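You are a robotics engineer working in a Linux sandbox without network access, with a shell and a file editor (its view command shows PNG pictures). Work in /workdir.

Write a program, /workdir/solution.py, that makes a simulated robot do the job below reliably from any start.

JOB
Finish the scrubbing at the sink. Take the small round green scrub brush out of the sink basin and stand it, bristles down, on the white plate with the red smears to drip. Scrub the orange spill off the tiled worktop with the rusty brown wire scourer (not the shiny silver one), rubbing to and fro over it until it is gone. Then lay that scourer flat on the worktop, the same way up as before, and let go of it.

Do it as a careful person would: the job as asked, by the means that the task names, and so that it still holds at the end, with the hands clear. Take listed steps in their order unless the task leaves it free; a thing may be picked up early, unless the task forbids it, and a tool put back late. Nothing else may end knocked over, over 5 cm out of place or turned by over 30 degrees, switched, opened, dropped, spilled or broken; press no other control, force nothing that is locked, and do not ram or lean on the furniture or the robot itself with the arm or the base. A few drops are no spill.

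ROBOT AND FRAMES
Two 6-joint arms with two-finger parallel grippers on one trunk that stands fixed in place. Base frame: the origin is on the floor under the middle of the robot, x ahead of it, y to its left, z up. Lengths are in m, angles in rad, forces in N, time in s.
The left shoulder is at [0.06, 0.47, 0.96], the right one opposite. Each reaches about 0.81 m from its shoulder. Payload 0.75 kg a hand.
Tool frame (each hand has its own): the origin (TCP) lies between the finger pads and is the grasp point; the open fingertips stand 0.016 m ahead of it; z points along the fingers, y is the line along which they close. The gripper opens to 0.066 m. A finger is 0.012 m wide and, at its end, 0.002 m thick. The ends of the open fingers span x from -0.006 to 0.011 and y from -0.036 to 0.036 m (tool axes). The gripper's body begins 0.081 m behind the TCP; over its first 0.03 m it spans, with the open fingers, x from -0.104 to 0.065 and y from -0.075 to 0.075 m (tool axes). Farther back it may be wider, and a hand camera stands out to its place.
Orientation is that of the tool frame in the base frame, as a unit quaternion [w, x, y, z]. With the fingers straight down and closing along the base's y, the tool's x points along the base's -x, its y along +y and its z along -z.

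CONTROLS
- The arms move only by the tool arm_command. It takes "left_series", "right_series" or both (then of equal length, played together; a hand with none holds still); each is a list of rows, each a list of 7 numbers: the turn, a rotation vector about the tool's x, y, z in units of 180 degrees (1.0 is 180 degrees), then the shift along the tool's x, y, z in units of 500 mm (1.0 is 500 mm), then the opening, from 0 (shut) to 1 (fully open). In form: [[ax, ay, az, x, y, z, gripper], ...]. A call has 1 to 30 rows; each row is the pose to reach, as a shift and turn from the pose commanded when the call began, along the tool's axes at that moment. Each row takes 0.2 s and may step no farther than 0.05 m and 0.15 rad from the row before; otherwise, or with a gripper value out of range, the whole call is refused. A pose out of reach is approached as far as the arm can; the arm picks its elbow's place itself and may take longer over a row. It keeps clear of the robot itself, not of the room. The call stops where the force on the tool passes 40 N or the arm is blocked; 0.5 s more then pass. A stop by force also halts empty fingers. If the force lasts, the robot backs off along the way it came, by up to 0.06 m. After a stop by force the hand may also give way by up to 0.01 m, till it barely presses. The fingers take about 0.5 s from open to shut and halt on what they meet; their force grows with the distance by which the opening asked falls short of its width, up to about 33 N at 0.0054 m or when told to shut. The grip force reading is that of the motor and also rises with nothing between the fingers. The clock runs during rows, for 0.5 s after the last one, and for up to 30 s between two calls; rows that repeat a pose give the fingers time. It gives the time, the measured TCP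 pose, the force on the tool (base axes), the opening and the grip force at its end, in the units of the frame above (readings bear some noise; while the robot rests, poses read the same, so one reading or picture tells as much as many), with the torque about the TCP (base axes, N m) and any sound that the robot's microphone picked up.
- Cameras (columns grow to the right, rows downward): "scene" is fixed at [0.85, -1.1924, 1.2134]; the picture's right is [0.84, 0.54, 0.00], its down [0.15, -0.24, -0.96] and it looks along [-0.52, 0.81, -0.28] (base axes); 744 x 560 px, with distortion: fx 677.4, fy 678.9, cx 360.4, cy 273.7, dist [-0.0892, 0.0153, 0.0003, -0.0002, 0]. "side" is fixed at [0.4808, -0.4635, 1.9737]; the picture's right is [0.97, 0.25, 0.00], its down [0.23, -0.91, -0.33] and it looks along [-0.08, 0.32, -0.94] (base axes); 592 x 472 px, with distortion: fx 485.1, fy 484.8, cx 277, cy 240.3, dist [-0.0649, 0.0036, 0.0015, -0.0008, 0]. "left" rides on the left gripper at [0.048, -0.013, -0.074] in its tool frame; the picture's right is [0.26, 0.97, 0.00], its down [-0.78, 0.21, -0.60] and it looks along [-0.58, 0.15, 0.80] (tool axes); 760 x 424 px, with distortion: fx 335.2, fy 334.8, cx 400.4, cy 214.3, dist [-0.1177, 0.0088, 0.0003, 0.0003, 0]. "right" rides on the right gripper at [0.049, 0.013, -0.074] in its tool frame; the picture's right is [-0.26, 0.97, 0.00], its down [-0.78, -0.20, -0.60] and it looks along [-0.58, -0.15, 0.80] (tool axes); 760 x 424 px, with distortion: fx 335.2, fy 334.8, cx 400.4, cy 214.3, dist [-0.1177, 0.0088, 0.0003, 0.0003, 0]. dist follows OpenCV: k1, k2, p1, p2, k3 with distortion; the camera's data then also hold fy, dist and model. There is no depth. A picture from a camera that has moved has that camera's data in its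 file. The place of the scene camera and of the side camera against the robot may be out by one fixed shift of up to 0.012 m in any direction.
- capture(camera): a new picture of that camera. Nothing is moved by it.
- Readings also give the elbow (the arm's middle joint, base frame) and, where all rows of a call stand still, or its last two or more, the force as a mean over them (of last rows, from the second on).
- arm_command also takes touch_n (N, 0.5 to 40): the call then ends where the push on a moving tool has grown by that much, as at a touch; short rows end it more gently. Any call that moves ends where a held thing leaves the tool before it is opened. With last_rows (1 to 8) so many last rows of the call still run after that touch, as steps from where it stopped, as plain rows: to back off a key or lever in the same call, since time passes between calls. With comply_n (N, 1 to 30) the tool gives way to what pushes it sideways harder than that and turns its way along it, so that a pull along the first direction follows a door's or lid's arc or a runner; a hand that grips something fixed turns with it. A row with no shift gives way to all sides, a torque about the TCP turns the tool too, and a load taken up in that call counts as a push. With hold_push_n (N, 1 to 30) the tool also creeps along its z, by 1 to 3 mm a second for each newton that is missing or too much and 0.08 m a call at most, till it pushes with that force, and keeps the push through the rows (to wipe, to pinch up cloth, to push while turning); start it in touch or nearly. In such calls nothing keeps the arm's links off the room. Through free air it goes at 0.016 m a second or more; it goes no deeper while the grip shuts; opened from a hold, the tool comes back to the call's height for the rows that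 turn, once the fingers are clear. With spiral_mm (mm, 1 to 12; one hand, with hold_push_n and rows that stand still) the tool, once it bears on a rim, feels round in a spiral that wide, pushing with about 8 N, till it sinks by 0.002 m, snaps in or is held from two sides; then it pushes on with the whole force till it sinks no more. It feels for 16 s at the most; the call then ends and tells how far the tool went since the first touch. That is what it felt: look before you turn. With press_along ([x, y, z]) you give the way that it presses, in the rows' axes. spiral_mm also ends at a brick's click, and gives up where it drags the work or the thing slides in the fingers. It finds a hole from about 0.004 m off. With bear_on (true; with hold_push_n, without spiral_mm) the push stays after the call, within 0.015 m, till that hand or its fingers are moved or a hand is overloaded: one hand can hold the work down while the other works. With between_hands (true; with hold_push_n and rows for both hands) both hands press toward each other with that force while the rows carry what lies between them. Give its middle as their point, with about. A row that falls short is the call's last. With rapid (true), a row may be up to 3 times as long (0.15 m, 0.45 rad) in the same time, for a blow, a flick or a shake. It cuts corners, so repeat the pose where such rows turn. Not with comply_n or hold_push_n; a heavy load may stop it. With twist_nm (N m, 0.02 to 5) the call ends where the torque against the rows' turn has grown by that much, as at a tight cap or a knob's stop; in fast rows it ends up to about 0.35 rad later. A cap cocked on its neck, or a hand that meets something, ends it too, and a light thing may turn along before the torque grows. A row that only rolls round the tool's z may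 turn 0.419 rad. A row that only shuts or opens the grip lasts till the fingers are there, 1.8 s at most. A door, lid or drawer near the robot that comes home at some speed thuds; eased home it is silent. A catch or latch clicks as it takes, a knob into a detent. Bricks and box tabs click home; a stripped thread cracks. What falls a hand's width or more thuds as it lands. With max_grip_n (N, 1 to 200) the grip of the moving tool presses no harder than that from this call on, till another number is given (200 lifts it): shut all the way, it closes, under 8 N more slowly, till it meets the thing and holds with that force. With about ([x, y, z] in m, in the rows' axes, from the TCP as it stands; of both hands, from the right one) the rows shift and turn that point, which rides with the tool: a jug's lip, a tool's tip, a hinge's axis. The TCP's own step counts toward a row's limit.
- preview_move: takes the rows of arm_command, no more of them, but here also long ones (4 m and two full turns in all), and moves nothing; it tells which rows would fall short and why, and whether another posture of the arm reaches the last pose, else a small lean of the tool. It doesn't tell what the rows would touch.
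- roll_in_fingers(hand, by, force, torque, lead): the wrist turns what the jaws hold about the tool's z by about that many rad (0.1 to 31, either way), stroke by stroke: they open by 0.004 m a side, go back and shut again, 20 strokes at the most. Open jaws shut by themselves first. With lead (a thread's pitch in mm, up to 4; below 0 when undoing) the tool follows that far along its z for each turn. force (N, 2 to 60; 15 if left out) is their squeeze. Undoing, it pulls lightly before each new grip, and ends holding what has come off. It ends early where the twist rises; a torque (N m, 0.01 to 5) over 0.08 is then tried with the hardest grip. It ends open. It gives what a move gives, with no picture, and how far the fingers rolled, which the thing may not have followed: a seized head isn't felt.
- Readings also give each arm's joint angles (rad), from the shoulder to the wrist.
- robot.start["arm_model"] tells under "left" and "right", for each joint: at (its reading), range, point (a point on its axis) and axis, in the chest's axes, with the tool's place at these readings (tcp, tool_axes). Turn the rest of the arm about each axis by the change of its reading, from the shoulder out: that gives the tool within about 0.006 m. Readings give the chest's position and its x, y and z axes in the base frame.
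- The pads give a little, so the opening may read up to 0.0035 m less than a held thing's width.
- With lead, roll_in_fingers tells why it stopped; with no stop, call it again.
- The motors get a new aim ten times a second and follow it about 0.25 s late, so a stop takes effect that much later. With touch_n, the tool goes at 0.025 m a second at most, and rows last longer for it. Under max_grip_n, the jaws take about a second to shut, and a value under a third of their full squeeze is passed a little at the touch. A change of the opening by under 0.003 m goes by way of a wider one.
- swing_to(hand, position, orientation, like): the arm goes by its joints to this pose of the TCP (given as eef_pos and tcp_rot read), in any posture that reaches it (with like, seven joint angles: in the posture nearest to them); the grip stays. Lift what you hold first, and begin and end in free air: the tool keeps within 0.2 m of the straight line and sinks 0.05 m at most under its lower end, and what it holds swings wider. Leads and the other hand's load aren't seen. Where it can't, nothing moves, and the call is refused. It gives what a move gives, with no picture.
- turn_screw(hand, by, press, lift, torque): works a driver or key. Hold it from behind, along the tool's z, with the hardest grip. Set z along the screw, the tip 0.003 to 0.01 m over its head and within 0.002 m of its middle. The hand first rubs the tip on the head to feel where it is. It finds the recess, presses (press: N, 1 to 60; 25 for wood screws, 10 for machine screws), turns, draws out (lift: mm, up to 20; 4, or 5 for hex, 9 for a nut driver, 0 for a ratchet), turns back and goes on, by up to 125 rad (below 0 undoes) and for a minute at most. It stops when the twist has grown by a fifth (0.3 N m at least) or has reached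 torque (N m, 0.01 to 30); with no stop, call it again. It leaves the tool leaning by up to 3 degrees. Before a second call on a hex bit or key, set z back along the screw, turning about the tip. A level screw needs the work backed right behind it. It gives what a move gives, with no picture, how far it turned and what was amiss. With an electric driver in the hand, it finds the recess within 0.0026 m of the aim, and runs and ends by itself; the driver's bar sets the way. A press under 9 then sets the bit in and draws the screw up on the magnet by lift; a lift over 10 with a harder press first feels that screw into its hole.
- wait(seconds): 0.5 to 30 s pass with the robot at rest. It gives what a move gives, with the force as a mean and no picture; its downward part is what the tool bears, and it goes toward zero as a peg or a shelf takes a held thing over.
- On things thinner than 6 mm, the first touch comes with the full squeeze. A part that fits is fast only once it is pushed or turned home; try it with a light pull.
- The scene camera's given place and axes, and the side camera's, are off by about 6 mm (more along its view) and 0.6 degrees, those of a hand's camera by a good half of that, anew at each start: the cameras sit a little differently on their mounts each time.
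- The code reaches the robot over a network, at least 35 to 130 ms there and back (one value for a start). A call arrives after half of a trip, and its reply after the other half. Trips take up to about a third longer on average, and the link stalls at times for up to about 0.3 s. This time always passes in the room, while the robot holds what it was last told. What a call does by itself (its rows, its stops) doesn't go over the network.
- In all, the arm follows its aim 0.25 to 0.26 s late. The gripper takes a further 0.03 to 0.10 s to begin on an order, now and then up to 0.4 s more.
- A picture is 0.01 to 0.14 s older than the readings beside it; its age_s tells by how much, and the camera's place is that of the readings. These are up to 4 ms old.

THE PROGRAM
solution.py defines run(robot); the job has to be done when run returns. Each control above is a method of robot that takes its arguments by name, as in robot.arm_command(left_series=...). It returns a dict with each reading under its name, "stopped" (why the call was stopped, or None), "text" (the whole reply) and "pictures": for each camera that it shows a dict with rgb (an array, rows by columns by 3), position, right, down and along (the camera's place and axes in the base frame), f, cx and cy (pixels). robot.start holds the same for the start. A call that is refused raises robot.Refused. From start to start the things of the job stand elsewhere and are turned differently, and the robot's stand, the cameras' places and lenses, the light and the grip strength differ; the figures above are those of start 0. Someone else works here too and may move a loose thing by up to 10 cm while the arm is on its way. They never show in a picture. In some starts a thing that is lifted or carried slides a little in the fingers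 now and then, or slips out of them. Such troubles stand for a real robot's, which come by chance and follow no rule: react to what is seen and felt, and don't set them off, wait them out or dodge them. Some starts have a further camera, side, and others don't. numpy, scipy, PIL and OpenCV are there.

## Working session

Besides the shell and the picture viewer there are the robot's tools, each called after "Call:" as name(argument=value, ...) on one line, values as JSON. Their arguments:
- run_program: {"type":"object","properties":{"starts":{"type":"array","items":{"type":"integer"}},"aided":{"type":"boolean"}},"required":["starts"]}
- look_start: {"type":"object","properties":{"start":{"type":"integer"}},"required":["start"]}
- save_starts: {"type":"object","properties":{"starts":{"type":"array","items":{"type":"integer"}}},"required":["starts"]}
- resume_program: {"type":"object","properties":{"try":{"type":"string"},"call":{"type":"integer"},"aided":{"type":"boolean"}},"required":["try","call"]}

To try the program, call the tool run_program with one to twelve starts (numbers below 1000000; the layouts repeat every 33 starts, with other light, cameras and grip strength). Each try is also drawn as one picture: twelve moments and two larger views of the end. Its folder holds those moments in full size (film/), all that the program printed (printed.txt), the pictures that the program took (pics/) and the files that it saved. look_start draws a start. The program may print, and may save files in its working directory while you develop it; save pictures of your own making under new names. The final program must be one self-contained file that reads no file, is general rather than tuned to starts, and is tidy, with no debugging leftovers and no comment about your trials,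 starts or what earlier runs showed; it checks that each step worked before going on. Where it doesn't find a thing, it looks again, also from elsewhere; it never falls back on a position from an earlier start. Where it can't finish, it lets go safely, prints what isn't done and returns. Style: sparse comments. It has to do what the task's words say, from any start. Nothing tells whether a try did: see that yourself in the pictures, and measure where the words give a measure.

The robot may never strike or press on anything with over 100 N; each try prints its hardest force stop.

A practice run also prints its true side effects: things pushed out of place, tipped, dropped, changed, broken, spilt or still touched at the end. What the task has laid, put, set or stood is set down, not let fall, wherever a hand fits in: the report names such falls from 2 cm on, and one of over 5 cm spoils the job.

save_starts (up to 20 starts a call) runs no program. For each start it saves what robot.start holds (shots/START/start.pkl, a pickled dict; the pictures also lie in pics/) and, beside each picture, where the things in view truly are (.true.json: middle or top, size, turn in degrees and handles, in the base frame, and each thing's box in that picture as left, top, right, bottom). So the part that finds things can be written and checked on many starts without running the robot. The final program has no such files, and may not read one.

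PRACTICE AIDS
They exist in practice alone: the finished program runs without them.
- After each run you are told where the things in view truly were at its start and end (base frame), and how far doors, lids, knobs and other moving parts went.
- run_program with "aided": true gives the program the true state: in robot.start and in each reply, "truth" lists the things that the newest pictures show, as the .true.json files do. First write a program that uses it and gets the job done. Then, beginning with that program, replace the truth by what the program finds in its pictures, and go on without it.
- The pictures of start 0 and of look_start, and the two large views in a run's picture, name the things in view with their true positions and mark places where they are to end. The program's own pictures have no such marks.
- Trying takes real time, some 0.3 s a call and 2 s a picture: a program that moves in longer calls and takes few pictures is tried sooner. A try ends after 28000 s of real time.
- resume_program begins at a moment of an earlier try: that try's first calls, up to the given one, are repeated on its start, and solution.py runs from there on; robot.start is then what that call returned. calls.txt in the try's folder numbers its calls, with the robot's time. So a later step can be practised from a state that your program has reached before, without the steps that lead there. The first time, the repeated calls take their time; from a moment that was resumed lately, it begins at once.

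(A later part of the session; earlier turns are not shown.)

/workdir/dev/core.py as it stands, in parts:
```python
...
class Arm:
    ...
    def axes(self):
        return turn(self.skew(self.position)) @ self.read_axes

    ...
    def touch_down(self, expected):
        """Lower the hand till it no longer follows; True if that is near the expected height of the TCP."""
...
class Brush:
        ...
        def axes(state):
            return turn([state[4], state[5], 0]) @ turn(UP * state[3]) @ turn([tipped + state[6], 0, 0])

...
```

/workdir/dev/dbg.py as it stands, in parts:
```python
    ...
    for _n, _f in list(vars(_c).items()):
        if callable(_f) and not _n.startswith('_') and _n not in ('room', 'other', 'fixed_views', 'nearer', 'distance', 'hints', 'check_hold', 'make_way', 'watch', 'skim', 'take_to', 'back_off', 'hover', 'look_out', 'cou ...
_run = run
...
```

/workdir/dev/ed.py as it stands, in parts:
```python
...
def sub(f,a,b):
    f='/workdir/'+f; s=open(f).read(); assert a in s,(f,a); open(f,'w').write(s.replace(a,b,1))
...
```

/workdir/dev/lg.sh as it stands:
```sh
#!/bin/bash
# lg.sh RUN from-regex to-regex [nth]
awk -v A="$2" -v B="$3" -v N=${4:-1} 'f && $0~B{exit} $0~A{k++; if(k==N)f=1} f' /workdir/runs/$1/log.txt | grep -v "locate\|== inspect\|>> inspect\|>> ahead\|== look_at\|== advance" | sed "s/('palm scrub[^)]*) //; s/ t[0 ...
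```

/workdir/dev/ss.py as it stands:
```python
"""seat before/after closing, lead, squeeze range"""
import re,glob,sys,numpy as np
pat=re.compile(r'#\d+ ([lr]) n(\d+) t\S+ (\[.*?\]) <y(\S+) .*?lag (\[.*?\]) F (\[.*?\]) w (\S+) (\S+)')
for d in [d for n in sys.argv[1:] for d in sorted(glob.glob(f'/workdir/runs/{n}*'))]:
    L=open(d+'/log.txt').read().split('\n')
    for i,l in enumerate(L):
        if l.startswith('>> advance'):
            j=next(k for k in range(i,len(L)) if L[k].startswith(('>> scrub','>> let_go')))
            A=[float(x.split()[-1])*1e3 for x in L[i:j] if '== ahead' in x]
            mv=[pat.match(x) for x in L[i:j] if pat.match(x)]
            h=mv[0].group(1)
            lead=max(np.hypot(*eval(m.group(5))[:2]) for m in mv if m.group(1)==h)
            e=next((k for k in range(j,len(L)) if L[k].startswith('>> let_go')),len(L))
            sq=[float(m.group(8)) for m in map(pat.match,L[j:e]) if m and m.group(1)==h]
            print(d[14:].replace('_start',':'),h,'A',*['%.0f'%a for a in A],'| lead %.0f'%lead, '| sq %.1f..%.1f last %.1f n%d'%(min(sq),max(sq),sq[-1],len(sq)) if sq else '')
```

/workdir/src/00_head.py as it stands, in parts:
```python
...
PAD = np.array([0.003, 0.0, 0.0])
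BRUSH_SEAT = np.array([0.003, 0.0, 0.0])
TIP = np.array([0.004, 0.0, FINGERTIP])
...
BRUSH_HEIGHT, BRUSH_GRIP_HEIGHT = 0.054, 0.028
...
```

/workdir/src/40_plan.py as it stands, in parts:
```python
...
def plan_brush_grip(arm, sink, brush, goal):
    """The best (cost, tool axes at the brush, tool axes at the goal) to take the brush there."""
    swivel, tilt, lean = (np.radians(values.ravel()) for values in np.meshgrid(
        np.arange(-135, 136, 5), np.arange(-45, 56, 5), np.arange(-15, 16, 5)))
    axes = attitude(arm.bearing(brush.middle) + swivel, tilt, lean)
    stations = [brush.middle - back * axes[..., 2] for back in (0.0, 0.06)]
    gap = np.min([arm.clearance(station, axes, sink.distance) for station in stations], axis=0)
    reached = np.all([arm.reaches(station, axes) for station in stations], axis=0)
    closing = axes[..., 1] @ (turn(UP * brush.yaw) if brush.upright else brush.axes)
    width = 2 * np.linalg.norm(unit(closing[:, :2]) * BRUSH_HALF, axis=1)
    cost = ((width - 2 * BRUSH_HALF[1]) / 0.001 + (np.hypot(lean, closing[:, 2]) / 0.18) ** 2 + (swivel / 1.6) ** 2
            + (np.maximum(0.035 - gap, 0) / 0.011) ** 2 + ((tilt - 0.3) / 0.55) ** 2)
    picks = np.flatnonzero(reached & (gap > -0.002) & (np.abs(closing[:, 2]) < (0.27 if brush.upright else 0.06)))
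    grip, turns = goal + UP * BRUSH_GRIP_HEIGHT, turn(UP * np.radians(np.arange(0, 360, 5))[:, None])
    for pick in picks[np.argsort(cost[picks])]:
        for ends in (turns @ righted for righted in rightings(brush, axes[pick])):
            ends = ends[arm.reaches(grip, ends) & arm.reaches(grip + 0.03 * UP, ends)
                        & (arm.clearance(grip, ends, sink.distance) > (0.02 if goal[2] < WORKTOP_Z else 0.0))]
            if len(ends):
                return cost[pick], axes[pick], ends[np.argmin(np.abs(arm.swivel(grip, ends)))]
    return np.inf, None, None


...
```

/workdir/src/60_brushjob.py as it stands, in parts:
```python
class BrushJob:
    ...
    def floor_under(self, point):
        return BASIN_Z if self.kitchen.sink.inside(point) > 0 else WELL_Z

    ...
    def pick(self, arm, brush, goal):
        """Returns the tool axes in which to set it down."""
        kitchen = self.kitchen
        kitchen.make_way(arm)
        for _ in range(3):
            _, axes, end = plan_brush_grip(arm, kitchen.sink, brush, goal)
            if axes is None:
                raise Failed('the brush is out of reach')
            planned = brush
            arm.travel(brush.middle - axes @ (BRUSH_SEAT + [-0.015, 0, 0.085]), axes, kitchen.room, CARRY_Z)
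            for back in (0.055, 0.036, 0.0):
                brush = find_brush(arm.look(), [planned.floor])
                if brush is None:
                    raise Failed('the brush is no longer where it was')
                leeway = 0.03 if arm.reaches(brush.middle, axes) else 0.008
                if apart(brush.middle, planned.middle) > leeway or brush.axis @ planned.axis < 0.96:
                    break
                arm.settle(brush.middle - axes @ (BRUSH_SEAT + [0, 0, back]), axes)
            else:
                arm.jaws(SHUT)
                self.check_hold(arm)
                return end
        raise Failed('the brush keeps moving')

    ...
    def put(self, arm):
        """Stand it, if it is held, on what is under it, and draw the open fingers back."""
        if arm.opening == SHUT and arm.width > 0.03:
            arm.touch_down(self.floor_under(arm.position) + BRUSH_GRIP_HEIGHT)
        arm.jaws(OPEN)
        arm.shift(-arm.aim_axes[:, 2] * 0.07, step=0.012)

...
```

Call:
run_program(starts=[146,138,137,130,110,139,15,140], aided=true)

```text
start 146: the program ran to its end; ended at 314 s after 270 calls; force stops 0; side effects: none; picture: runs/069_start146/film.png
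truly, at the start (base frame, m): palm scrub brush middle [0.694, -0.185, 0.723], turned -113.0 degrees; side plate middle [0.55, 0.12, 0.913], turned -90.0 degrees; worn rusty scourer middle [0.391, 0.235, 0.92], turned 12.0 degrees; dish brush middle [0.685, 0.275, 0.923], turned -86.0 degrees; top drawer middle [0.552, 0.32, 0.767], slid to 0.0 (shut 0.0, open 0.64); dish rack middle [0.68, -0.975, 0.966], turned 0.0 degrees
truly, at the end (base frame, m): palm scrub brush middle [0.647, -0.233, 0.723], turned -157.0 degrees; side plate middle [0.55, 0.12, 0.913], turned -90.0 degrees; worn rusty scourer middle [0.391, 0.235, 0.92], turned 12.0 degrees; mesh sink strainer middle [0.633, -0.369, 0.683], turned -90.0 degrees; cereal bowl middle [0.6, 0.5, 0.937], turned -90.0 degrees; rubber sink stopper middle [0.37, 0.75, 0.917], turned -90.0 degrees; temperature knob middle [0.869, -0.414, 1.018], turned to -0.0 degrees (shut 0.0, open 80.0); tap lever middle [0.875, -0.424, 1.05], turned to 0.0 degrees (shut 0.0, open 28.0); soap pump middle [0.866, -0.555, 0.961], slid to -0.0 (shut 0.0, open 0.013); top drawer middle [0.552, 0.32, 0.767], slid to 0.0 (shut 0.0, open 0.64)
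truly, parts that move: top drawer slides from 0 (shut) to 640 (open) mm: 0 at the start, 0 to 0 on the way, 0 at the end; tap spout turns from 0 (shut) to 55 (open) degrees: 0 at the start, 0 to 0 on the way, 0 at the end; temperature knob turns from 0 (shut) to 80 (open) degrees: -0 at the start, -0 to -0 on the way, -0 at the end; tap lever turns from 0 (shut) to 28 (open) degrees: 0 at the start, 0 to 0 on the way, 0 at the end; soap pump slides from 0 (shut) to 13 (open) mm: -0 at the start, -0 to -0 on the way, -0 at the end; left sink cupboard door turns from 0 (shut) to 88 (open) degrees: 0 at the start, 0 to 0 on the way, 0 at the end
real 692 s; failures: []

start 138: the program ran to its end; ended at 299 s after 261 calls; force stops 0; side effects: none; picture: runs/069_start138/film.png
truly, at the start (base frame, m): palm scrub brush middle [0.692, -0.435, 0.723], turned -114.0 degrees; side plate middle [0.55, -0.08, 0.913], turned -90.0 degrees; worn rusty scourer middle [0.397, 0.172, 0.92], turned -112.0 degrees; tiled worktop top [0.62, 0.57, 0.903], turned -90.0 degrees; top drawer middle [0.552, 0.12, 0.767], slid to 0.0 (shut 0.0, open 0.64); cereal bowl middle [0.6, 0.3, 0.937], turned -90.0 degrees; dish brush middle [0.685, 0.075, 0.923], turned -86.0 degrees
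truly, at the end (base frame, m): palm scrub brush middle [0.649, -0.433, 0.723], turned -152.0 degrees; side plate middle [0.55, -0.08, 0.913], turned -90.0 degrees; worn rusty scourer middle [0.397, 0.172, 0.92], turned -112.0 degrees; tiled worktop top [0.62, 0.57, 0.903], turned -90.0 degrees; mesh sink strainer middle [0.633, -0.569, 0.683], turned -90.0 degrees; rubber sink stopper middle [0.37, 0.55, 0.917], turned -90.0 degrees; sponge middle [0.4, 0.75, 0.919]; cereal bowl middle [0.6, 0.3, 0.937], turned -90.0 degrees
truly, parts that move: top drawer slides from 0 (shut) to 640 (open) mm: 0 at the start, 0 to 0 on the way, 0 at the end; tap spout turns from 0 (shut) to 55 (open) degrees: 0 at the start, 0 to 0 on the way, 0 at the end; temperature knob turns from 0 (shut) to 80 (open) degrees: -0 at the start, -0 to -0 on the way, -0 at the end; dispenser neck turns from 0 (shut) to 60 (open) degrees: 0 at the start, 0 to 0 on the way, 0 at the end; soap pump slides from 0 (shut) to 13 (open) mm: -0 at the start, -0 to -0 on the way, -0 at the end; left sink cupboard door turns from 0 (shut) to 88 (open) degrees: 0 at the start, 0 to 0 on the way, 0 at the end; tap lever turns from 0 (shut) to 28 (open) degrees: 0 at the start, 0 to 0 on the way, 0 at the end
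real 636 s; failures: []

start 137: the program ran to its end; ended at 62 s after 54 calls; force stops 0; side effects: none; picture: runs/069_start137/film.png
truly, at the start (base frame, m): palm scrub brush middle [0.57, -0.289, 0.723], turned 79.0 degrees; side plate middle [0.6, 0.17, 0.913], turned -90.0 degrees; worn rusty scourer middle [0.404, 0.294, 0.92], turned -165.0 degrees; tiled worktop top [0.67, 0.82, 0.903], turned -90.0 degrees; dish brush middle [0.735, 0.325, 0.923], turned -86.0 degrees; top drawer middle [0.602, 0.37, 0.767], slid to 0.0 (shut 0.0, open 0.64)
truly, at the end (base frame, m): palm scrub brush middle [0.57, -0.289, 0.723], turned 79.0 degrees; side plate middle [0.6, 0.17, 0.913], turned -90.0 degrees; worn rusty scourer middle [0.404, 0.294, 0.92], turned -165.0 degrees; tiled worktop top [0.67, 0.82, 0.903], turned -90.0 degrees; cereal bowl middle [0.65, 0.55, 0.937], turned -90.0 degrees; rubber sink stopper middle [0.42, 0.8, 0.917], turned -90.0 degrees; tap spout middle [0.81, -0.3, 1.256], turned to 0.0 degrees (shut 0.0, open 55.0); mesh sink strainer middle [0.683, -0.319, 0.683], turned -90.0 degrees; top drawer middle [0.602, 0.37, 0.767], slid to 0.0 (shut 0.0, open 0.64)
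truly, parts that move: top drawer slides from 0 (shut) to 640 (open) mm: 0 at the start, 0 to 0 on the way, 0 at the end; tap spout turns from 0 (shut) to 55 (open) degrees: 0 at the start, 0 to 0 on the way, 0 at the end; temperature knob turns from 0 (shut) to 80 (open) degrees: -0 at the start, -0 to -0 on the way, -0 at the end
real 171 s; failures: ['the brush is out of reach']

start 130: the program ran to its end; ended at 299 s after 251 calls; force stops 0; side effects: none; picture: runs/069_start130/film.png
truly, at the start (base frame, m): palm scrub brush middle [0.671, -0.392, 0.723], turned -51.0 degrees; side plate middle [0.55, -0.08, 0.913], turned -90.0 degrees; worn rusty scourer middle [0.371, 0.042, 0.92], turned -73.0 degrees; tiled worktop top [0.62, 0.57, 0.903], turned -90.0 degrees; cereal bowl middle [0.6, 0.3, 0.937], turned -90.0 degrees; top drawer middle [0.552, 0.12, 0.767], slid to 0.0 (shut 0.0, open 0.64); dish brush middle [0.685, 0.075, 0.923], turned -86.0 degrees
truly, at the end (base frame, m): palm scrub brush middle [0.649, -0.44, 0.723], turned 2.0 degrees; side plate middle [0.55, -0.08, 0.913], turned -90.0 degrees; worn rusty scourer middle [0.371, 0.042, 0.92], turned -73.0 degrees; tiled worktop top [0.62, 0.57, 0.903], turned -90.0 degrees; mesh sink strainer middle [0.633, -0.569, 0.683], turned -90.0 degrees; rubber sink stopper middle [0.37, 0.55, 0.917], turned -90.0 degrees; sponge middle [0.4, 0.75, 0.919]; cereal bowl middle [0.6, 0.3, 0.937], turned -90.0 degrees; temperature knob middle [0.869, -0.614, 1.018], turned to -0.0 degrees (shut 0.0, open 80.0); tap lever middle [0.875, -0.624, 1.05], turned to 0.0 degrees (shut 0.0, open 28.0); dispenser neck middle [0.87, -0.757, 0.942], turned to 0.0 degrees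 (shut 0.0, open 60.0); soap pump middle [0.866, -0.755, 0.961], slid to -0.0 (shut 0.0, open 0.013)
truly, parts that move: top drawer slides from 0 (shut) to 640 (open) mm: 0 at the start, 0 to 0 on the way, 0 at the end; tap spout turns from 0 (shut) to 55 (open) degrees: 0 at the start, 0 to 0 on the way, 0 at the end; temperature knob turns from 0 (shut) to 80 (open) degrees: -0 at the start, -0 to -0 on the way, -0 at the end; tap lever turns from 0 (shut) to 28 (open) degrees: 0 at the start, 0 to 0 on the way, 0 at the end; left sink cupboard door turns from 0 (shut) to 88 (open) degrees: 0 at the start, 0 to 0 on the way, 0 at the end; dispenser neck turns from 0 (shut) to 60 (open) degrees: 0 at the start, 0 to 0 on the way, 0 at the end; soap pump slides from 0 (shut) to 13 (open) mm: -0 at the start, -0 to -0 on the way, -0 at the end
real 627 s; failures: []

start 110: the program ran to its end; ended at 295 s after 250 calls; force stops 0; side effects: none; picture: runs/069_start110/film.png
truly, at the start (base frame, m): palm scrub brush middle [0.643, -0.409, 0.723], turned 136.0 degrees; side plate middle [0.55, -0.08, 0.913], turned -90.0 degrees; worn rusty scourer middle [0.355, 0.196, 0.92], turned -148.0 degrees; tiled worktop top [0.62, 0.57, 0.903], turned -90.0 degrees; cereal bowl middle [0.6, 0.3, 0.937], turned -90.0 degrees; top drawer middle [0.552, 0.12, 0.767], slid to 0.0 (shut 0.0, open 0.64); dish brush middle [0.685, 0.075, 0.923], turned -86.0 degrees
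truly, at the end (base frame, m): palm scrub brush middle [0.65, -0.431, 0.723], turned 158.0 degrees; side plate middle [0.55, -0.08, 0.913], turned -90.0 degrees; worn rusty scourer middle [0.355, 0.196, 0.92], turned -148.0 degrees; tiled worktop top [0.62, 0.57, 0.903], turned -90.0 degrees; mesh sink strainer middle [0.633, -0.569, 0.683], turned -90.0 degrees; rubber sink stopper middle [0.37, 0.55, 0.917], turned -90.0 degrees; sponge middle [0.4, 0.75, 0.919]; cereal bowl middle [0.6, 0.3, 0.937], turned -90.0 degrees; temperature knob middle [0.87, -0.613, 1.018], turned to -0.0 degrees (shut 0.0, open 80.0); tap lever middle [0.875, -0.623, 1.05], turned to 0.0 degrees (shut 0.0, open 28.0)
truly, parts that move: top drawer slides from 0 (shut) to 640 (open) mm: 0 at the start, 0 to 0 on the way, 0 at the end; tap spout turns from 0 (shut) to 55 (open) degrees: 0 at the start, 0 to 0 on the way, 0 at the end; temperature knob turns from 0 (shut) to 80 (open) degrees: -0 at the start, -0 to -0 on the way, -0 at the end; tap lever turns from 0 (shut) to 28 (open) degrees: 0 at the start, 0 to 0 on the way, 0 at the end; left sink cupboard door turns from 0 (shut) to 88 (open) degrees: 0 at the start, 0 to 0 on the way, 0 at the end
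real 663 s; failures: []

start 139: the program ran to its end; ended at 294 s after 254 calls; force stops 0; side effects: none; picture: runs/069_start139/film.png
truly, at the start (base frame, m): palm scrub brush middle [0.605, -0.372, 0.723], turned -90.0 degrees; side plate middle [0.55, -0.08, 0.913], turned -90.0 degrees; worn rusty scourer middle [0.437, 0.12, 0.92], turned 115.0 degrees; tiled worktop top [0.62, 0.57, 0.903], turned -90.0 degrees; top drawer middle [0.552, 0.12, 0.767], slid to 0.0 (shut 0.0, open 0.64); cereal bowl middle [0.6, 0.3, 0.937], turned -90.0 degrees; dish brush middle [0.685, 0.075, 0.923], turned -86.0 degrees
truly, at the end (base frame, m): palm scrub brush middle [0.649, -0.432, 0.723], turned -176.0 degrees; side plate middle [0.55, -0.08, 0.913], turned -90.0 degrees; worn rusty scourer middle [0.437, 0.12, 0.92], turned 115.0 degrees; tiled worktop top [0.62, 0.57, 0.903], turned -90.0 degrees; mesh sink strainer middle [0.633, -0.569, 0.683], turned -90.0 degrees; rubber sink stopper middle [0.37, 0.55, 0.917], turned -90.0 degrees; sponge middle [0.4, 0.75, 0.919]; cereal bowl middle [0.6, 0.3, 0.937], turned -90.0 degrees; temperature knob middle [0.87, -0.613, 1.018], turned to -0.0 degrees (shut 0.0, open 80.0); tap lever middle [0.875, -0.623, 1.05], turned to 0.0 degrees (shut 0.0, open 28.0); soap pump middle [0.866, -0.755, 0.961], slid to -0.0 (shut 0.0, open 0.013)
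truly, parts that move: top drawer slides from 0 (shut) to 640 (open) mm: 0 at the start, 0 to 0 on the way, 0 at the end; tap spout turns from 0 (shut) to 55 (open) degrees: 0 at the start, 0 to 0 on the way, 0 at the end; temperature knob turns from 0 (shut) to 80 (open) degrees: -0 at the start, -0 to -0 on the way, -0 at the end; left sink cupboard door turns from 0 (shut) to 88 (open) degrees: 0 at the start, 0 to 0 on the way, 0 at the end; tap lever turns from 0 (shut) to 28 (open) degrees: 0 at the start, 0 to 0 on the way, 0 at the end; soap pump slides from 0 (shut) to 13 (open) mm: -0 at the start, -0 to -0 on the way, -0 at the end
real 619 s; failures: []

start 15: the program ran to its end; ended at 70 s after 58 calls; force stops 0; side effects: none; picture: runs/069_start15/film.png
truly, at the start (base frame, m): palm scrub brush middle [0.598, -0.141, 0.723], turned 63.0 degrees; side plate middle [0.6, 0.17, 0.913], turned -90.0 degrees; worn rusty scourer middle [0.613, 0.335, 0.92], turned -151.0 degrees; tiled worktop top [0.67, 0.82, 0.903], turned -90.0 degrees
truly, at the end (base frame, m): palm scrub brush middle [0.598, -0.141, 0.723], turned 63.0 degrees; side plate middle [0.6, 0.17, 0.913], turned -90.0 degrees; worn rusty scourer middle [0.613, 0.335, 0.92], turned -151.0 degrees; tiled worktop top [0.67, 0.82, 0.903], turned -90.0 degrees; cereal bowl middle [0.65, 0.55, 0.937], turned -90.0 degrees; rubber sink stopper middle [0.42, 0.8, 0.917], turned -90.0 degrees; tap spout middle [0.81, -0.3, 1.256], turned to 0.0 degrees (shut 0.0, open 55.0); top drawer middle [0.602, 0.37, 0.767], slid to 0.0 (shut 0.0, open 0.64)
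truly, parts that move: top drawer slides from 0 (shut) to 640 (open) mm: 0 at the start, 0 to 0 on the way, 0 at the end; tap spout turns from 0 (shut) to 55 (open) degrees: 0 at the start, 0 to 0 on the way, 0 at the end; soap pump slides from 0 (shut) to 13 (open) mm: -0 at the start, -0 to -0 on the way, -0 at the end; dispenser neck turns from 0 (shut) to 60 (open) degrees: 0 at the start, 0 to 0 on the way, 0 at the end; temperature knob turns from 0 (shut) to 80 (open) degrees: -0 at the start, -0 to -0 on the way, -0 at the end; tap lever turns from 0 (shut) to 28 (open) degrees: 0 at the start, 0 to 0 on the way, 0 at the end
real 188 s; failures: ['the brush is out of reach']

start 140: the program ran to its end; ended at 309 s after 266 calls; force stops 0; side effects: none; picture: runs/069_start140/film.png
truly, at the start (base frame, m): palm scrub brush middle [0.63, -0.262, 0.723], turned -42.0 degrees; side plate middle [0.55, 0.12, 0.913], turned -90.0 degrees; worn rusty scourer middle [0.325, 0.275, 0.92], turned 93.0 degrees; tiled worktop top [0.62, 0.77, 0.903], turned -90.0 degrees; dish brush middle [0.685, 0.275, 0.923], turned -86.0 degrees; top drawer middle [0.552, 0.32, 0.767], slid to 0.0 (shut 0.0, open 0.64)
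truly, at the end (base frame, m): palm scrub brush middle [0.645, -0.241, 0.723], turned -5.0 degrees; side plate middle [0.55, 0.12, 0.913], turned -90.0 degrees; worn rusty scourer middle [0.325, 0.275, 0.92], turned 93.0 degrees; tiled worktop top [0.62, 0.77, 0.903], turned -90.0 degrees; mesh sink strainer middle [0.633, -0.369, 0.683], turned -90.0 degrees; cereal bowl middle [0.6, 0.5, 0.937], turned -90.0 degrees; rubber sink stopper middle [0.37, 0.75, 0.917], turned -90.0 degrees; temperature knob middle [0.87, -0.413, 1.018], turned to -0.0 degrees (shut 0.0, open 80.0); tap lever middle [0.875, -0.423, 1.05], turned to 0.0 degrees (shut 0.0, open 28.0); dispenser neck middle [0.87, -0.557, 0.942], turned to 0.0 degrees (shut 0.0, open 60.0); top drawer middle [0.552, 0.32, 0.767], slid to 0.0 (shut 0.0, open 0.64); soap pump middle [0.866, -0.555, 0.961], slid to -0.0 (shut 0.0, open 0.013)
truly, parts that move: top drawer slides from 0 (shut) to 640 (open) mm: 0 at the start, 0 to 0 on the way, 0 at the end; tap spout turns from 0 (shut) to 55 (open) degrees: 0 at the start, 0 to 0 on the way, 0 at the end; temperature knob turns from 0 (shut) to 80 (open) degrees: -0 at the start, -0 to -0 on the way, -0 at the end; tap lever turns from 0 (shut) to 28 (open) degrees: 0 at the start, 0 to 0 on the way, 0 at the end; dispenser neck turns from 0 (shut) to 60 (open) degrees: 0 at the start, 0 to 0 on the way, 0 at the end; soap pump slides from 0 (shut) to 13 (open) mm: -0 at the start, -0 to -0 on the way, -0 at the end; left sink cupboard door turns from 0 (shut) to 88 (open) degrees: 0 at the start, 0 to 0 on the way, 0 at the end
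real 636 s; failures: []
```

```bash
cd /workdir; for s in 146 138 130 110 139 140; do echo "$s: $(cat runs/069_start$s/cases.txt | sed 's/off/o/' | tr '\n' ';')"; done; python3 - <<'E'
import glob,re,collections
c=collections.defaultdict(list)
for f in glob.glob('/workdir/runs/069*/cases.txt'):
    for l in open(f):
        m=re.match(r'z(\S+) off(\S+) t(\S+) w(\S+)>(\S+)',l)
        if m:
            z,o,t,a,b=map(float,m.groups()); c[(z,abs(o)>13)].append(b<45)
for k in sorted(c): print(k,sum(c[k]),len(c[k]))
E
```

```text
146: z-2 o-26 t39 w55.7>55.7;z-7 o-27 t15 w55.0>55.0;z5 o-1 t20 w56.3>56.0;z5 o1 t15 w56.3>56.3;z-7 o-3 t15 w53.8>53.8;z-2 o1 t15 w54.4>54.4;z5 o-2 t15 w56.3>56.3;z-7 o-2 t15 w53.4>53.4;z-2 o-23 t15 w56.3>56.3;z-2 o-23 t15 w56.0>56.0;z-7 o-22 t15 w54.7>54.7;z5 o-2 t15 w56.3>56.3;
138: z-2 o-26 t15 w57.2>56.3;z5 o-3 t15 w56.1>56.1;z-7 o16 t26 w53.7>53.9;z-7 o3 t15 w53.5>53.5;z5 o23 t15 w56.8>56.8;z-2 o24 t15 w55.9>55.9;z-2 o3 t15 w54.8>54.8;z5 o0 t15 w56.1>0.0;z-7 o2 t16 w53.5>53.5;z5 o-25 t15 w57.0>0.0;z-7 o-26 t15 w54.3>55.2;z-2 o-25 t15 w57.0>57.0;
130: z5 o32 t10 w57.4>57.4;z-2 o-0 t15 w54.3>54.3;z-7 o-3 t15 w53.4>53.4;z-7 o-23 t15 w54.0>54.0;z-2 o-23 t15 w56.8>56.8;z5 o-3 t16 w56.0>55.9;z-7 o-23 t15 w54.0>54.0;z-2 o-23 t15 w55.7>55.7;z5 o-2 t15 w56.0>56.0;z-2 o-22 t15 w55.5>55.1;z-7 o-23 t15 w54.1>54.7;z5 o-2 t15 w56.0>56.0;
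110: z-2 o1 t10 w53.2>53.2;z-7 o26 t15 w54.9>54.9;z5 o28 t15 w57.4>57.1;z5 o24 t15 w56.8>56.8;z-7 o23 t15 w54.0>54.0;z-2 o2 t15 w54.9>54.9;z-2 o26 t15 w56.0>56.0;z5 o24 t15 w56.8>56.6;z-7 o25 t15 w54.3>54.3;z5 o-1 t15 w56.0>56.0;z-7 o-1 t16 w53.5>53.5;z-2 o25 t16 w57.1>57.1;
139: z-7 o-30 t25 w54.6>54.6;z-2 o0 t15 w55.4>55.2;z5 o-0 t16 w56.0>56.0;z5 o-0 t16 w56.0>56.0;z-7 o-23 t15 w54.3>54.0;z-2 o-4 t15 w54.9>55.7;z-7 o-23 t15 w54.6>55.4;z5 o-26 t15 w56.8>56.8;z-2 o-25 t15 w56.0>56.0;z-2 o-24 t15 w56.0>56.6;z5 o-0 t16 w56.0>56.0;z-7 o1 t15 w53.5>54.0;
140: z-7 o26 t15 w54.0>54.0;z-2 o22 t15 w55.9>55.9;z5 o2 t20 w56.1>56.1;z5 o-2 t15 w56.1>56.1;z-7 o2 t15 w53.4>53.4;z-2 o22 t15 w55.9>55.9;z-7 o26 t15 w54.6>54.6;z5 o1 t15 w56.3>56.3;z-2 o22 t15 w55.1>55.1;z5 o25 t15 w57.3>57.2;z-7 o26 t15 w54.6>54.6;z-2 o26 t15 w57.1>57.1;
(-7.0, False) 0 8
(-7.0, True) 0 16
(-2.0, False) 0 7
(-2.0, True) 0 17
(5.0, False) 1 16
(5.0, True) 1 8
```

```bash
cd /workdir; cat > dev/p.py <<'E'
from ed import *
sub('src/00_head.py','BRUSH_SEAT = np.array([0.003, 0.0, 0.0])','BRUSH_SEAT = np.array([0.002, 0.0, -0.006])')
sub('src/40_plan.py','stations = [brush.middle - back * axes[..., 2] for back in (0.0, 0.06)]','stations = [brush.middle - axes @ (BRUSH_SEAT + [0, 0, back]) for back in (0.0, 0.06)]')
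sub('src/60_brushjob.py','arm.touch_down(self.floor_under(arm.position) + BRUSH_GRIP_HEIGHT)','arm.touch_down(self.floor_under(arm.position) + BRUSH_GRIP_HEIGHT - arm.axes[2] @ BRUSH_SEAT)')
sub('src/60_brushjob.py','[-0.015, 0, 0.085]','[-0.014, 0, 0.091]')
sub('src/60_brushjob.py','(0.055, 0.036, 0.0)','(0.061, 0.042, 0.0)')
E
cd dev; python3 p.py; cd ..; python3 dev/ss.py 056; python3 dev/ws.py 056; dev/lo.sh 056_start129;  dev/lg.sh 056_start129 ">> advance" ">> (let_go|scrub)" 1; dev/lg.sh 056_start129 ">> set_stop" ">> (let_go|scrub)" 2
```

```text
056:120 r A 34 27 20 14 -1 -7 | lead 8 | sq 11.3..13.1 last 11.6 n31
056:129 r A 36 27 23 18 12 4 -18 -26 | lead 17 | sq 4.5..8.9 last 4.5 n20
056:129 r A 32 25 20 14 8 7 -45 | lead 19 
056:129 r A 34 26 19 12 -6 -12 | lead 7 | sq 9.3..11.0 last 9.5 n15
056:132 r A 34 22 14 7 5 3 0 0 -2 1 | lead 19 | sq 10.8..12.3 last 10.8 n31
056:135 r A 33 30 17 8 -5 -10 | lead 7 | sq 11.2..13.1 last 12.5 n31
056:139 r A 33 27 19 13 -1 -6 -13 | lead 7 | sq 11.8..13.5 last 12.1 n29
056:146 l A 33 26 18 2 -3 -13 | lead 3 | sq 7.9..12.9 last 10.8 n24
056:120 r seat -1 h 6 w 36 F12 36 36 36 36 .. 36 | dz/Fz 6/4 4/5 4/2 3/9 | (1 -5 -8) (8 2 -3)
056:129 r seat -18 h 7 w 36 F8 36 36 36 36 .. 35 | dz/Fz 7/4 2/5 3/3 3/8 | (-15 -7 -9) (-19 -5 0)
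056:129 r seat -6 h 8 w 50 F5 36 36 36 36 .. 36 | dz/Fz 11/5 9/10 7/7 3/12 | (-9 -5 -10) (-7 -0 -3)
056:129 r seat -6 h 7 w 36 F10 36 36 36 36 .. 36 | dz/Fz 11/5 9/10 7/7 3/12 | (-9 -5 -10) (-7 -0 -3)
056:132 r seat -2 h 7 w 36 F12 36 36 36 36 .. 36 | dz/Fz 4/1 2/2 2/4 3/1 | (10 1 -6) (10 1 -3)
056:135 r seat -5 h 8 w 37 F12 37 37 37 37 .. 37 | dz/Fz 5/2 3/5 3/1 3/5 | (-1 -1 -5) (3 -1 -4)
056:139 r seat -6 h 6 w 36 F13 36 36 36 36 .. 36 | dz/Fz 4/2 3/4 2/-1 3/0 | (-2 -1 -4) (2 -3 -4)
056:146 l seat -3 h 3 w 38 F12 38 38 38 39 .. 38 | dz/Fz 1/1 -1/7 -1/4 -1/6 | (-2 0 1) (3 3 2)
== 056_start129
spill [.412 -.106] contrast .39 1849 False; spill [.396 -.076] contrast .38 2987 True; pick; put; R3227h0 [.0 -.000]; push_plate[.58 -.071]; R3283h0 [.000 -.001]; grip; set_stop; rub0.034; !! the scourer is not in the fingers; lay; #153 r STOP(left the tool); #164 r STOP(force on); R1733h1733 [.012 .019]; grip; set_stop; !! the scourer did not come between the fingers; lay; R1284h1284 [.022 .012]; grip; set_stop; #308 r STOP(left the tool); rub0.034; A [.394 -.156]; R0h0 ; lay; R0h0 ; 

>> advance -.622 | right S[.355 -.026 .92]) f[.3543 -.021] A.03619
>> rise
 == rise 8e-05
>> rise
 == rise 8e-05
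#109 r n10 [.375 -.032 .9207] y-35 t-18 lag [1.2 -1.0 -3.1] Fz 2.0 | right S[.352 -.018 .92]) f[.3518 -.0136] A.02667
>> rise
 == rise .00392
>> rise
 == rise .00392
#111 r n1 [.3746 -.0328 .9208] y-35 t-17 lag [.8 -1.8 -6.9] Fz -8.1 
>> rise
 == rise .00384
>> rise
 == rise .00384
#112 r n1 [.3752 -.0323 .9267] y-35 t-17 lag [1.4 -1.3 -4.8] Fz -7.9 
>> rise
 == rise -.00088
>> rise
 == rise -.00088
#113 r n10 [.3609 -.021 .9282] y-36 t-18 lag [1.8 -.5 -2.4] Fz 3.4 | right S[.341 -.008 .92]) f[.3409 -.0051] A.0226
>> rise
 == rise -.00208
>> rise
 == rise -.00208
#115 r n1 [.3612 -.0207 .9269] y-36 t-17 lag [2.1 -.2 -1.7] Fz 3.5 
>> rise
 == rise -.00104
>> rise
 == rise -.00104
#116 r n10 [.3519 -.014 .9279] y-36 t-17 lag [7.4 -4.0 .4] Fz 3.0 | right S[.336 -.004 .92]) f[.3358 -.0003] A.01816
>> rise
 == rise -.00184
>> rise
 == rise -.00184
#118 r n1 [.3522 -.0136 .9266] y-36 t-17 lag [7.7 -3.6 .9] Fz 5.5 
>> rise
 == rise -.0008
>> rise
 == rise -.0008
#119 r n10 [.3447 -.0076 .9275] y-36 t-17 lag [13.6 -7.2 2.6] Fz -6.6 | right S[.332 -.001 .92]) f[.3329 .0019] A.01223
>> rise
 == rise -.00152
#121 r n9 [.3361 -.0025 .9228] y-37 t-16 lag [14.6 -9.0 -.6] Fz -2.9 | right S[.329 -.001 .919]) f[.3311 .0016] A.003597
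>> rise
 == rise .00224
#123 r n8 [.3235 .008 .927] y-36 t-17 lag [6.0 -1.4 1.4] Fz .4 | right S[.336 .001 .922]) f[.339 .004] A-.01782
#125 r n1 [.3234 .0084 .9271] y-37 t-17 lag [5.9 -1.0 1.5] Fz .5 w .0358 8.0 {'then': .52} 
#126 l n3 [.287 .0297 .9274] y-36 t55 lag [2.6 -1.2 3.9] Fz -4.2 w .022 .2 
#127 l n4 [.2614 .0467 .9687] y-36 t55 lag [1.3 -1.6 5.2] Fz -4.0 w .0656 .0 {'then': 1.0} 
#128 r n3 [.3185 .0105 .9304] y-36 t-0 lag [1.0 1.1 4.8] Fz .4 w .0359 8.8 | right S[.327 -.004 .921]) f[.3381 -.0017] A-.02604

>> set_stop -.5985 | right S[.404 -.022 .921]) f[.4015 -.0161] A.03149
#210 l n17 [.3308 .043 .9901] y-32 t57 lag [12.1 10.8 22.0] Fz 1.1 | left S[.403 -.022 .921])
 == sight_scourer [.4023 -.0153]
>> lower_tips [.3569 .0157] .016
#212 l n2 [.3588 .0336 .9811] y-32 t57 lag [10.8 11.9 24.5] Fz 1.3 w .0221 .0 {'then': .33} 
#213 l n3 [.349 .018 .9528] y-35 t54 lag [11.7 8.3 25.8] Fz 1.2 w .0221 .1 
#214 l n3 [.351 .0121 .9367] y-35 t55 lag [13.7 2.4 30.9] Fz 5.4 w .0221 .0 
#215 l n1 [.3516 .0112 .9297] y-35 t55 lag [14.3 1.5 29.0] Fz 4.4 w .0221 .0 
>> advance -.5985 | right S[.403 -.022 .92]) f[.4013 -.0164] A.03153
>> rise
 == rise .0036
>> rise
 == rise .0036
#217 r n1 [.4253 -.0417 .93] y-34 t-17 lag [-1.5 .4 4.1] Fz -8.1 
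>> rise
 == rise -.00312
>> rise
 == rise -.00312
#218 r n1 [.4257 -.0412 .9271] y-34 t-17 lag [-1.1 .9 4.3] Fz 5.0 
>> rise
 == rise -.0008
>> rise
 == rise -.0008
#219 r n10 [.4129 -.0321 .9256] y-34 t-18 lag [1.0 -.1 3.6] Fz 3.4 | right S[.392 -.02 .92]) f[.3903 -.0153] A.02526
>> rise
 == rise .0004
>> rise
 == rise .0004
#221 r n10 [.4007 -.0241 .9268] y-35 t-17 lag [3.7 -2.2 4.4] Fz -5.7 | right S[.384 -.015 .921]) f[.3825 -.0098] A.02027
>> rise
 == rise -.00056
>> rise
 == rise -.00056
#223 r n10 [.3915 -.0183 .9273] y-35 t-17 lag [9.3 -6.6 5.5] Fz -1.2 | right S[.379 -.013 .921]) f[.3781 -.0077] A.01411
>> rise
 == rise -.00096
#225 r n9 [.3842 -.0128 .9317] y-35 t-17 lag [13.0 -8.6 10.9] Fz 3.4 | right S[.374 -.01 .925]) f[.3758 -.0067] A.007554
>> rise
 == rise -.00448
#227 r n8 [.3799 -.0106 .929] y-36 t-16 lag [15.4 -10.9 10.7] Fz -.6 | right S[.372 -.008 .923]) f[.3728 -.0041] A.006606
>> rise
 == rise -.00232
#229 r n8 [.3597 .0055 .9307] y-34 t-17 lag [1.2 1.1 14.7] Fz -5.2 | right S[.402 -.021 .92]) f[.3986 -.0128] A-.04536
!! advance the scourer did not come between the fingers
#231 l n3 [.3307 .0252 .9239] y-35 t55 lag [14.1 1.4 23.2] Fz -4.9 w .0221 .1 
#232 l n4 [.3032 .0435 .9629] y-35 t55 lag [11.4 2.8 22.2] Fz -5.2 {'then': 1.0} 
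!! grip the scourer did not come between the fingers
```

```bash
cd /workdir; sed -i "s/'course', 'peek')/'course', 'peek', 'rise', 'floor_under', 'glimpses')/" dev/dbg.py; dev/lg.sh 056_start129 ">> let_go" ">> seek" 1 | cut -c1-130; grep -h "^#153\|^#164" runs/056_start129/log.txt | cut -c90-
```

```text
>> let_go
>> is_between_fingers | right S[.394 .015 .921]) f[.3909 .017 .921]
 == is_between_fingers True
>> lay
#153 r n16 [.3367 .0077 .9251] y-13 t1 lag [13.2 -.3 2.6] Fz -6.0 w .0341 .0 stopped in row 14 (right hand): the held t
#154 r n1 [.3371 .0077 .9257] y-13 t1 lag [.4 .0 .6] Fz -5.3 {'then': 1.0} 
#155 r n6 [.3373 .0063 .923] y-35 t-26 lag [.6 -1.4 -2.1] Fz .6 
#156 l n12 [.3167 .0182 .9946] y-35 t55 lag [.1 2.7 9.0] Fz 5.4 w .0656 .1 
#157 l n1 [.3163 .018 .9923] y-35 t55 lag [-.3 2.5 6.7] Fz 3.5 w .022 .0 {'then': .33} 
>> lower_tips [.3659 -.0199 .973] .026
#158 l n2 [.351 -.0099 .9702] y-35 t54 lag [-6.2 3.7 3.6] Fz .5 w .0219 .1 {'then': .33} 
#159 l n1 [.3623 -.0125 .9641] y-35 t55 lag [-1.2 4.9 6.2] Fz 4.4 w .0215 .0 
#160 l n1 [.3637 -.0123 .9627] y-35 t55 lag [5.3 6.2 7.3] Fz 1.6 w .0212 .1 
#161 l n1 [.3631 -.012 .9626] y-35 t55 lag [11.2 7.9 8.4] Fz 3.4 w .0209 .1 
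#162 l n3 [.3646 -.014 .9619] y-35 t57 lag [12.7 5.9 28.7] Fz 16.4 w .0208 .1 
#163 l n3 [.3668 -.0133 .9352] y-34 t56 lag [14.9 6.6 22.3] Fz 12.2 w .0204 .0 
#164 r n7 [.3396 -.0003 .9288] y-34 t-25 lag [-23.4 14.6 -67.1] Fz 4.5 stopped in row 4 (right hand): the force on the 
#165 r n1 [.3457 -.0072 .9507] y-34 t-25 lag [-4.5 .7 -5.1] Fz -9.9 
#166 l n5 [.3487 -.0014 .9888] y-34 t57 lag [13.0 6.8 25.9] Fz -4.7 w .022 .2 
#167 l n3 [.298 .0319 1.0174] y-34 t57 lag [11.1 5.2 24.5] Fz -3.5 {'then': 1.0} 
>> is_between_fingers | right S[.416 -.004 .92]) fNone
 == is_between_fingers False
 == let_go [.3235 .008 .927]
-23.9, -6.0] w 0.0341 0.0  stopped in row 14 (right hand): the held thing left the tool; the commanded pose is now the measured one
.6, 18.0, 4.5] w 0.066 0.1  stopped in row 4 (right hand): the force on the tool passed its limit at 40 N (the readings are from after the stop) (hand on the other arm); the commanded pose is now the measured one
```

```bash
cd /workdir; for d in runs/044* runs/052* runs/056*; do awk -v D=${d#runs/} '/^>> /{if($2!="rise")c=$2} /force on|blocked/{print D, c, $0}' $d/log.txt; done | sed "s/\b0\././g; s/, / /g; s/; the commanded.*//; s/(the readings.*stop)//" | cut -c1-230; cat > dev/ly.py <<'E'
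"""lay: helper lag and force while pinning"""
import re,glob,sys,numpy as np
pat=re.compile(r'#\d+ ([lr]) n(\d+) t\S+ (\[.*?\]) <y(\S+) t(\S+) .*?lag (\[.*?\]) F (\[.*?\]) w (\S+) (\S+)')
for d in [d for n in sys.argv[1:] for d in sorted(glob.glob(f'/workdir/runs/{n}*'))]:
    L=open(d+'/log.txt').read().split('\n')
    for i,l in enumerate(L):
        if l.startswith('>> lay'):
            j=next(k for k in range(i,len(L)) if L[k].startswith(('>> is_between','!!')))
            seat=[float(x.split()[-1]) for x in L[:i] if '== ahead' in x][-1]
            mv=[m for m in map(pat.match,L[i:j]) if m]; h=mv[0].group(1)
            k=next((k for k in range(i,j) if L[k].startswith('>> lower_tips')),None)
            if k is None: continue
            w=[m for m in map(pat.match,L[i:k]) if m and m.group(1)==h][-1]
            hs=[]
            for m in map(pat.match,L[k:j]):
                if m and m.group(1)==h: break
                if m: hs.append(m)
            y=np.radians(float(w.group(4))); R=np.array([[np.cos(y),-np.sin(y),0],[np.sin(y),np.cos(y),0],[0,0,1]])
            rel=(np.array(eval(hs[-1].group(3)))-eval(w.group(3)))@R*1e3
            e=next((k for k in range(j,len(L)) if '== let_go' in L[k]),len(L))
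            print(d[14:].replace('_start',':'),h,'seat %.0f'%(seat*1e3),'rel',rel.round().astype(int),'lag',(eval(hs[-1].group(6))@R).round().astype(int),'Fz',eval(hs[-1].group(7))[2],'w',hs[-1].group(8),'tries',sum(x.startswith('>> lower_tips') for x in L[i:e]))
E
python3 dev/ly.py 044 052 056
```

```text
044_start125 land #95 l n1 t138.3 [.2836 .3857 .9195] <y107 t-0 l-0> lag [2.4 -1.1 12.4] F [-2.2 -.6 1.4] w .0659 .0  stopped in row 1 (left hand): the force on the tool passed its limit a
044_start130 floor_under #53 r n3 t76.2 [.5538 -.0639 .9436] <y42 t19 l-0> lag [2.9 -1.0 -11.8] F [12.4 9.7 4.0] w .0553 32.5  stopped in row 3 (right hand): the force on the tool passed its limit 
044_start130 rub #167 r n24 t254.3 [.4493 -.0045 .9219] <y50 t10 l1> lag [-29.0 117.0 -.5] F [-3.6 -2.1 -.7] w .0363 10.6  stopped in row 7 (right hand): the force on the tool passed its limit 
052_start130 carry #33 r n1 t50.0 [.5536 -.0641 .9567] <y33 t20 l5> lag [-.8 -.2 -21.0] F [-2.9 -3.0 -1.3] w .0572 32.7  stopped in row 1 (right hand): the force on the tool passed its limit 
052_start130 lower_tips #172 r n7 t263.7 [.3491 .0219 .9732] <y-40 t-25 l-1> lag [-3.1 .8 -19.4] F [16.4 19.9 6.4] w .0655 .1  stopped in row 7 (right hand): the force on the tool passed its limit 
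052_start131 carry #44 r n1 t60.4 [.5573 -.0808 .9578] <y29 t19 l10> lag [2.8 -.2 -14.0] F [-5.3 -2.8 -1.9] w .0566 25.5  stopped in row 1 (right hand): the force on the tool passed its limit 
056_start129 lower_tips #164 r n7 t243.7 [.3396 -.0003 .9288] <y-34 t-25 l-1> lag [-23.4 14.6 -67.1] F [13.6 18.0 4.5] w .066 .1  stopped in row 4 (right hand): the force on the tool passed its limit at 40 N  (hand on the other ar
056_start132 lower_tips #178 r n7 t278.4 [.3731 -.0172 .9488] <y-34 t-25 l-2> lag [-6.2 14.2 -40.0] F [16.6 16.2 4.9] w .0661 .0  stopped in row 6 (right hand): the force on the tool passed its limit at 40 N 
044:120 r seat -13 rel [ 3  7 34] lag [ 4 -1 25] Fz 10.3 w 0.022 tries 1
044:120 r seat 4 rel [ 5  2 27] lag [ 5  0 30] Fz 14.9 w 0.0216 tries 1
044:125 l seat -2 rel [-10   1  19] lag [ 2 -3 32] Fz 8.7 w 0.0219 tries 1
044:128 r seat 4 rel [ 7 24 27] lag [ 5  1 24] Fz 12.0 w 0.022 tries 1
044:130 r seat 12 rel [ 1  1 18] lag [ 3 -1 25] Fz 12.0 w 0.022 tries 1
052:120 r seat 10 rel [ 5  0 26] lag [ 2 -1 21] Fz 8.1 w 0.022 tries 1
052:120 r seat -21 rel [ 4  7 28] lag [ 3 -1 28] Fz 11.0 w 0.0216 tries 1
052:120 r seat -2 rel [17  1 29] lag [ 4  2 32] Fz 13.5 w 0.0209 tries 1
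052:129 r seat -36 rel [ 1  0 28] lag [ 3  0 18] Fz 7.3 w 0.0221 tries 1
052:129 r seat -2 rel [11 -4 24] lag [ 3 -1 21] Fz 9.5 w 0.0214 tries 1
052:130 r seat -23 rel [35  2 25] lag [ 4 -3 16] Fz 8.5 w 0.0222 tries 1
052:131 r seat 1 rel [12 30 17] lag [ 2 -3 21] Fz 10.0 w 0.0218 tries 1
052:132 r seat -4 rel [ -2 -30  18] lag [ 4  0 22] Fz 14.5 w 0.0212 tries 1
052:132 r seat -9 rel [  3 -30  18] lag [ 5  1 20] Fz 12.3 w 0.0209 tries 1
052:133 l seat -16 rel [ 11 -17  16] lag [ 0  4 11] Fz 11.0 w 0.0218 tries 1
052:134 r seat -15 rel [  9 -24  26] lag [ 5 -1 26] Fz 11.1 w 0.0215 tries 1
052:136 l seat 1 rel [ -7 -17  12] lag [ 0  2 14] Fz 6.5 w 0.022 tries 1
056:120 r seat -7 rel [15  2 28] lag [ 4  1 29] Fz 15.1 w 0.0216 tries 1
056:129 r seat -26 rel [35  1 12] lag [ 8 14 22] Fz 12.2 w 0.0204 tries 1
056:129 r seat -45 rel [ 1  5 11] lag [11 16 43] Fz 8.9 w 0.022 tries 1
056:129 r seat -12 rel [18 -1 23] lag [12 19 52] Fz 11.1 w 0.0216 tries 1
056:132 r seat 1 rel [ -1 -29  25] lag [ 4  1 24] Fz 14.2 w 0.0206 tries 1
056:135 r seat -10 rel [ 7  7 21] lag [ 2 -1 16] Fz 7.8 w 0.0221 tries 1
056:139 r seat -13 rel [21 -7 21] lag [ 5  1 28] Fz 16.5 w 0.0213 tries 1
056:146 l seat -13 rel [  9 -13  14] lag [ 5  4 20] Fz 13.9 w 0.0205 tries 1
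```

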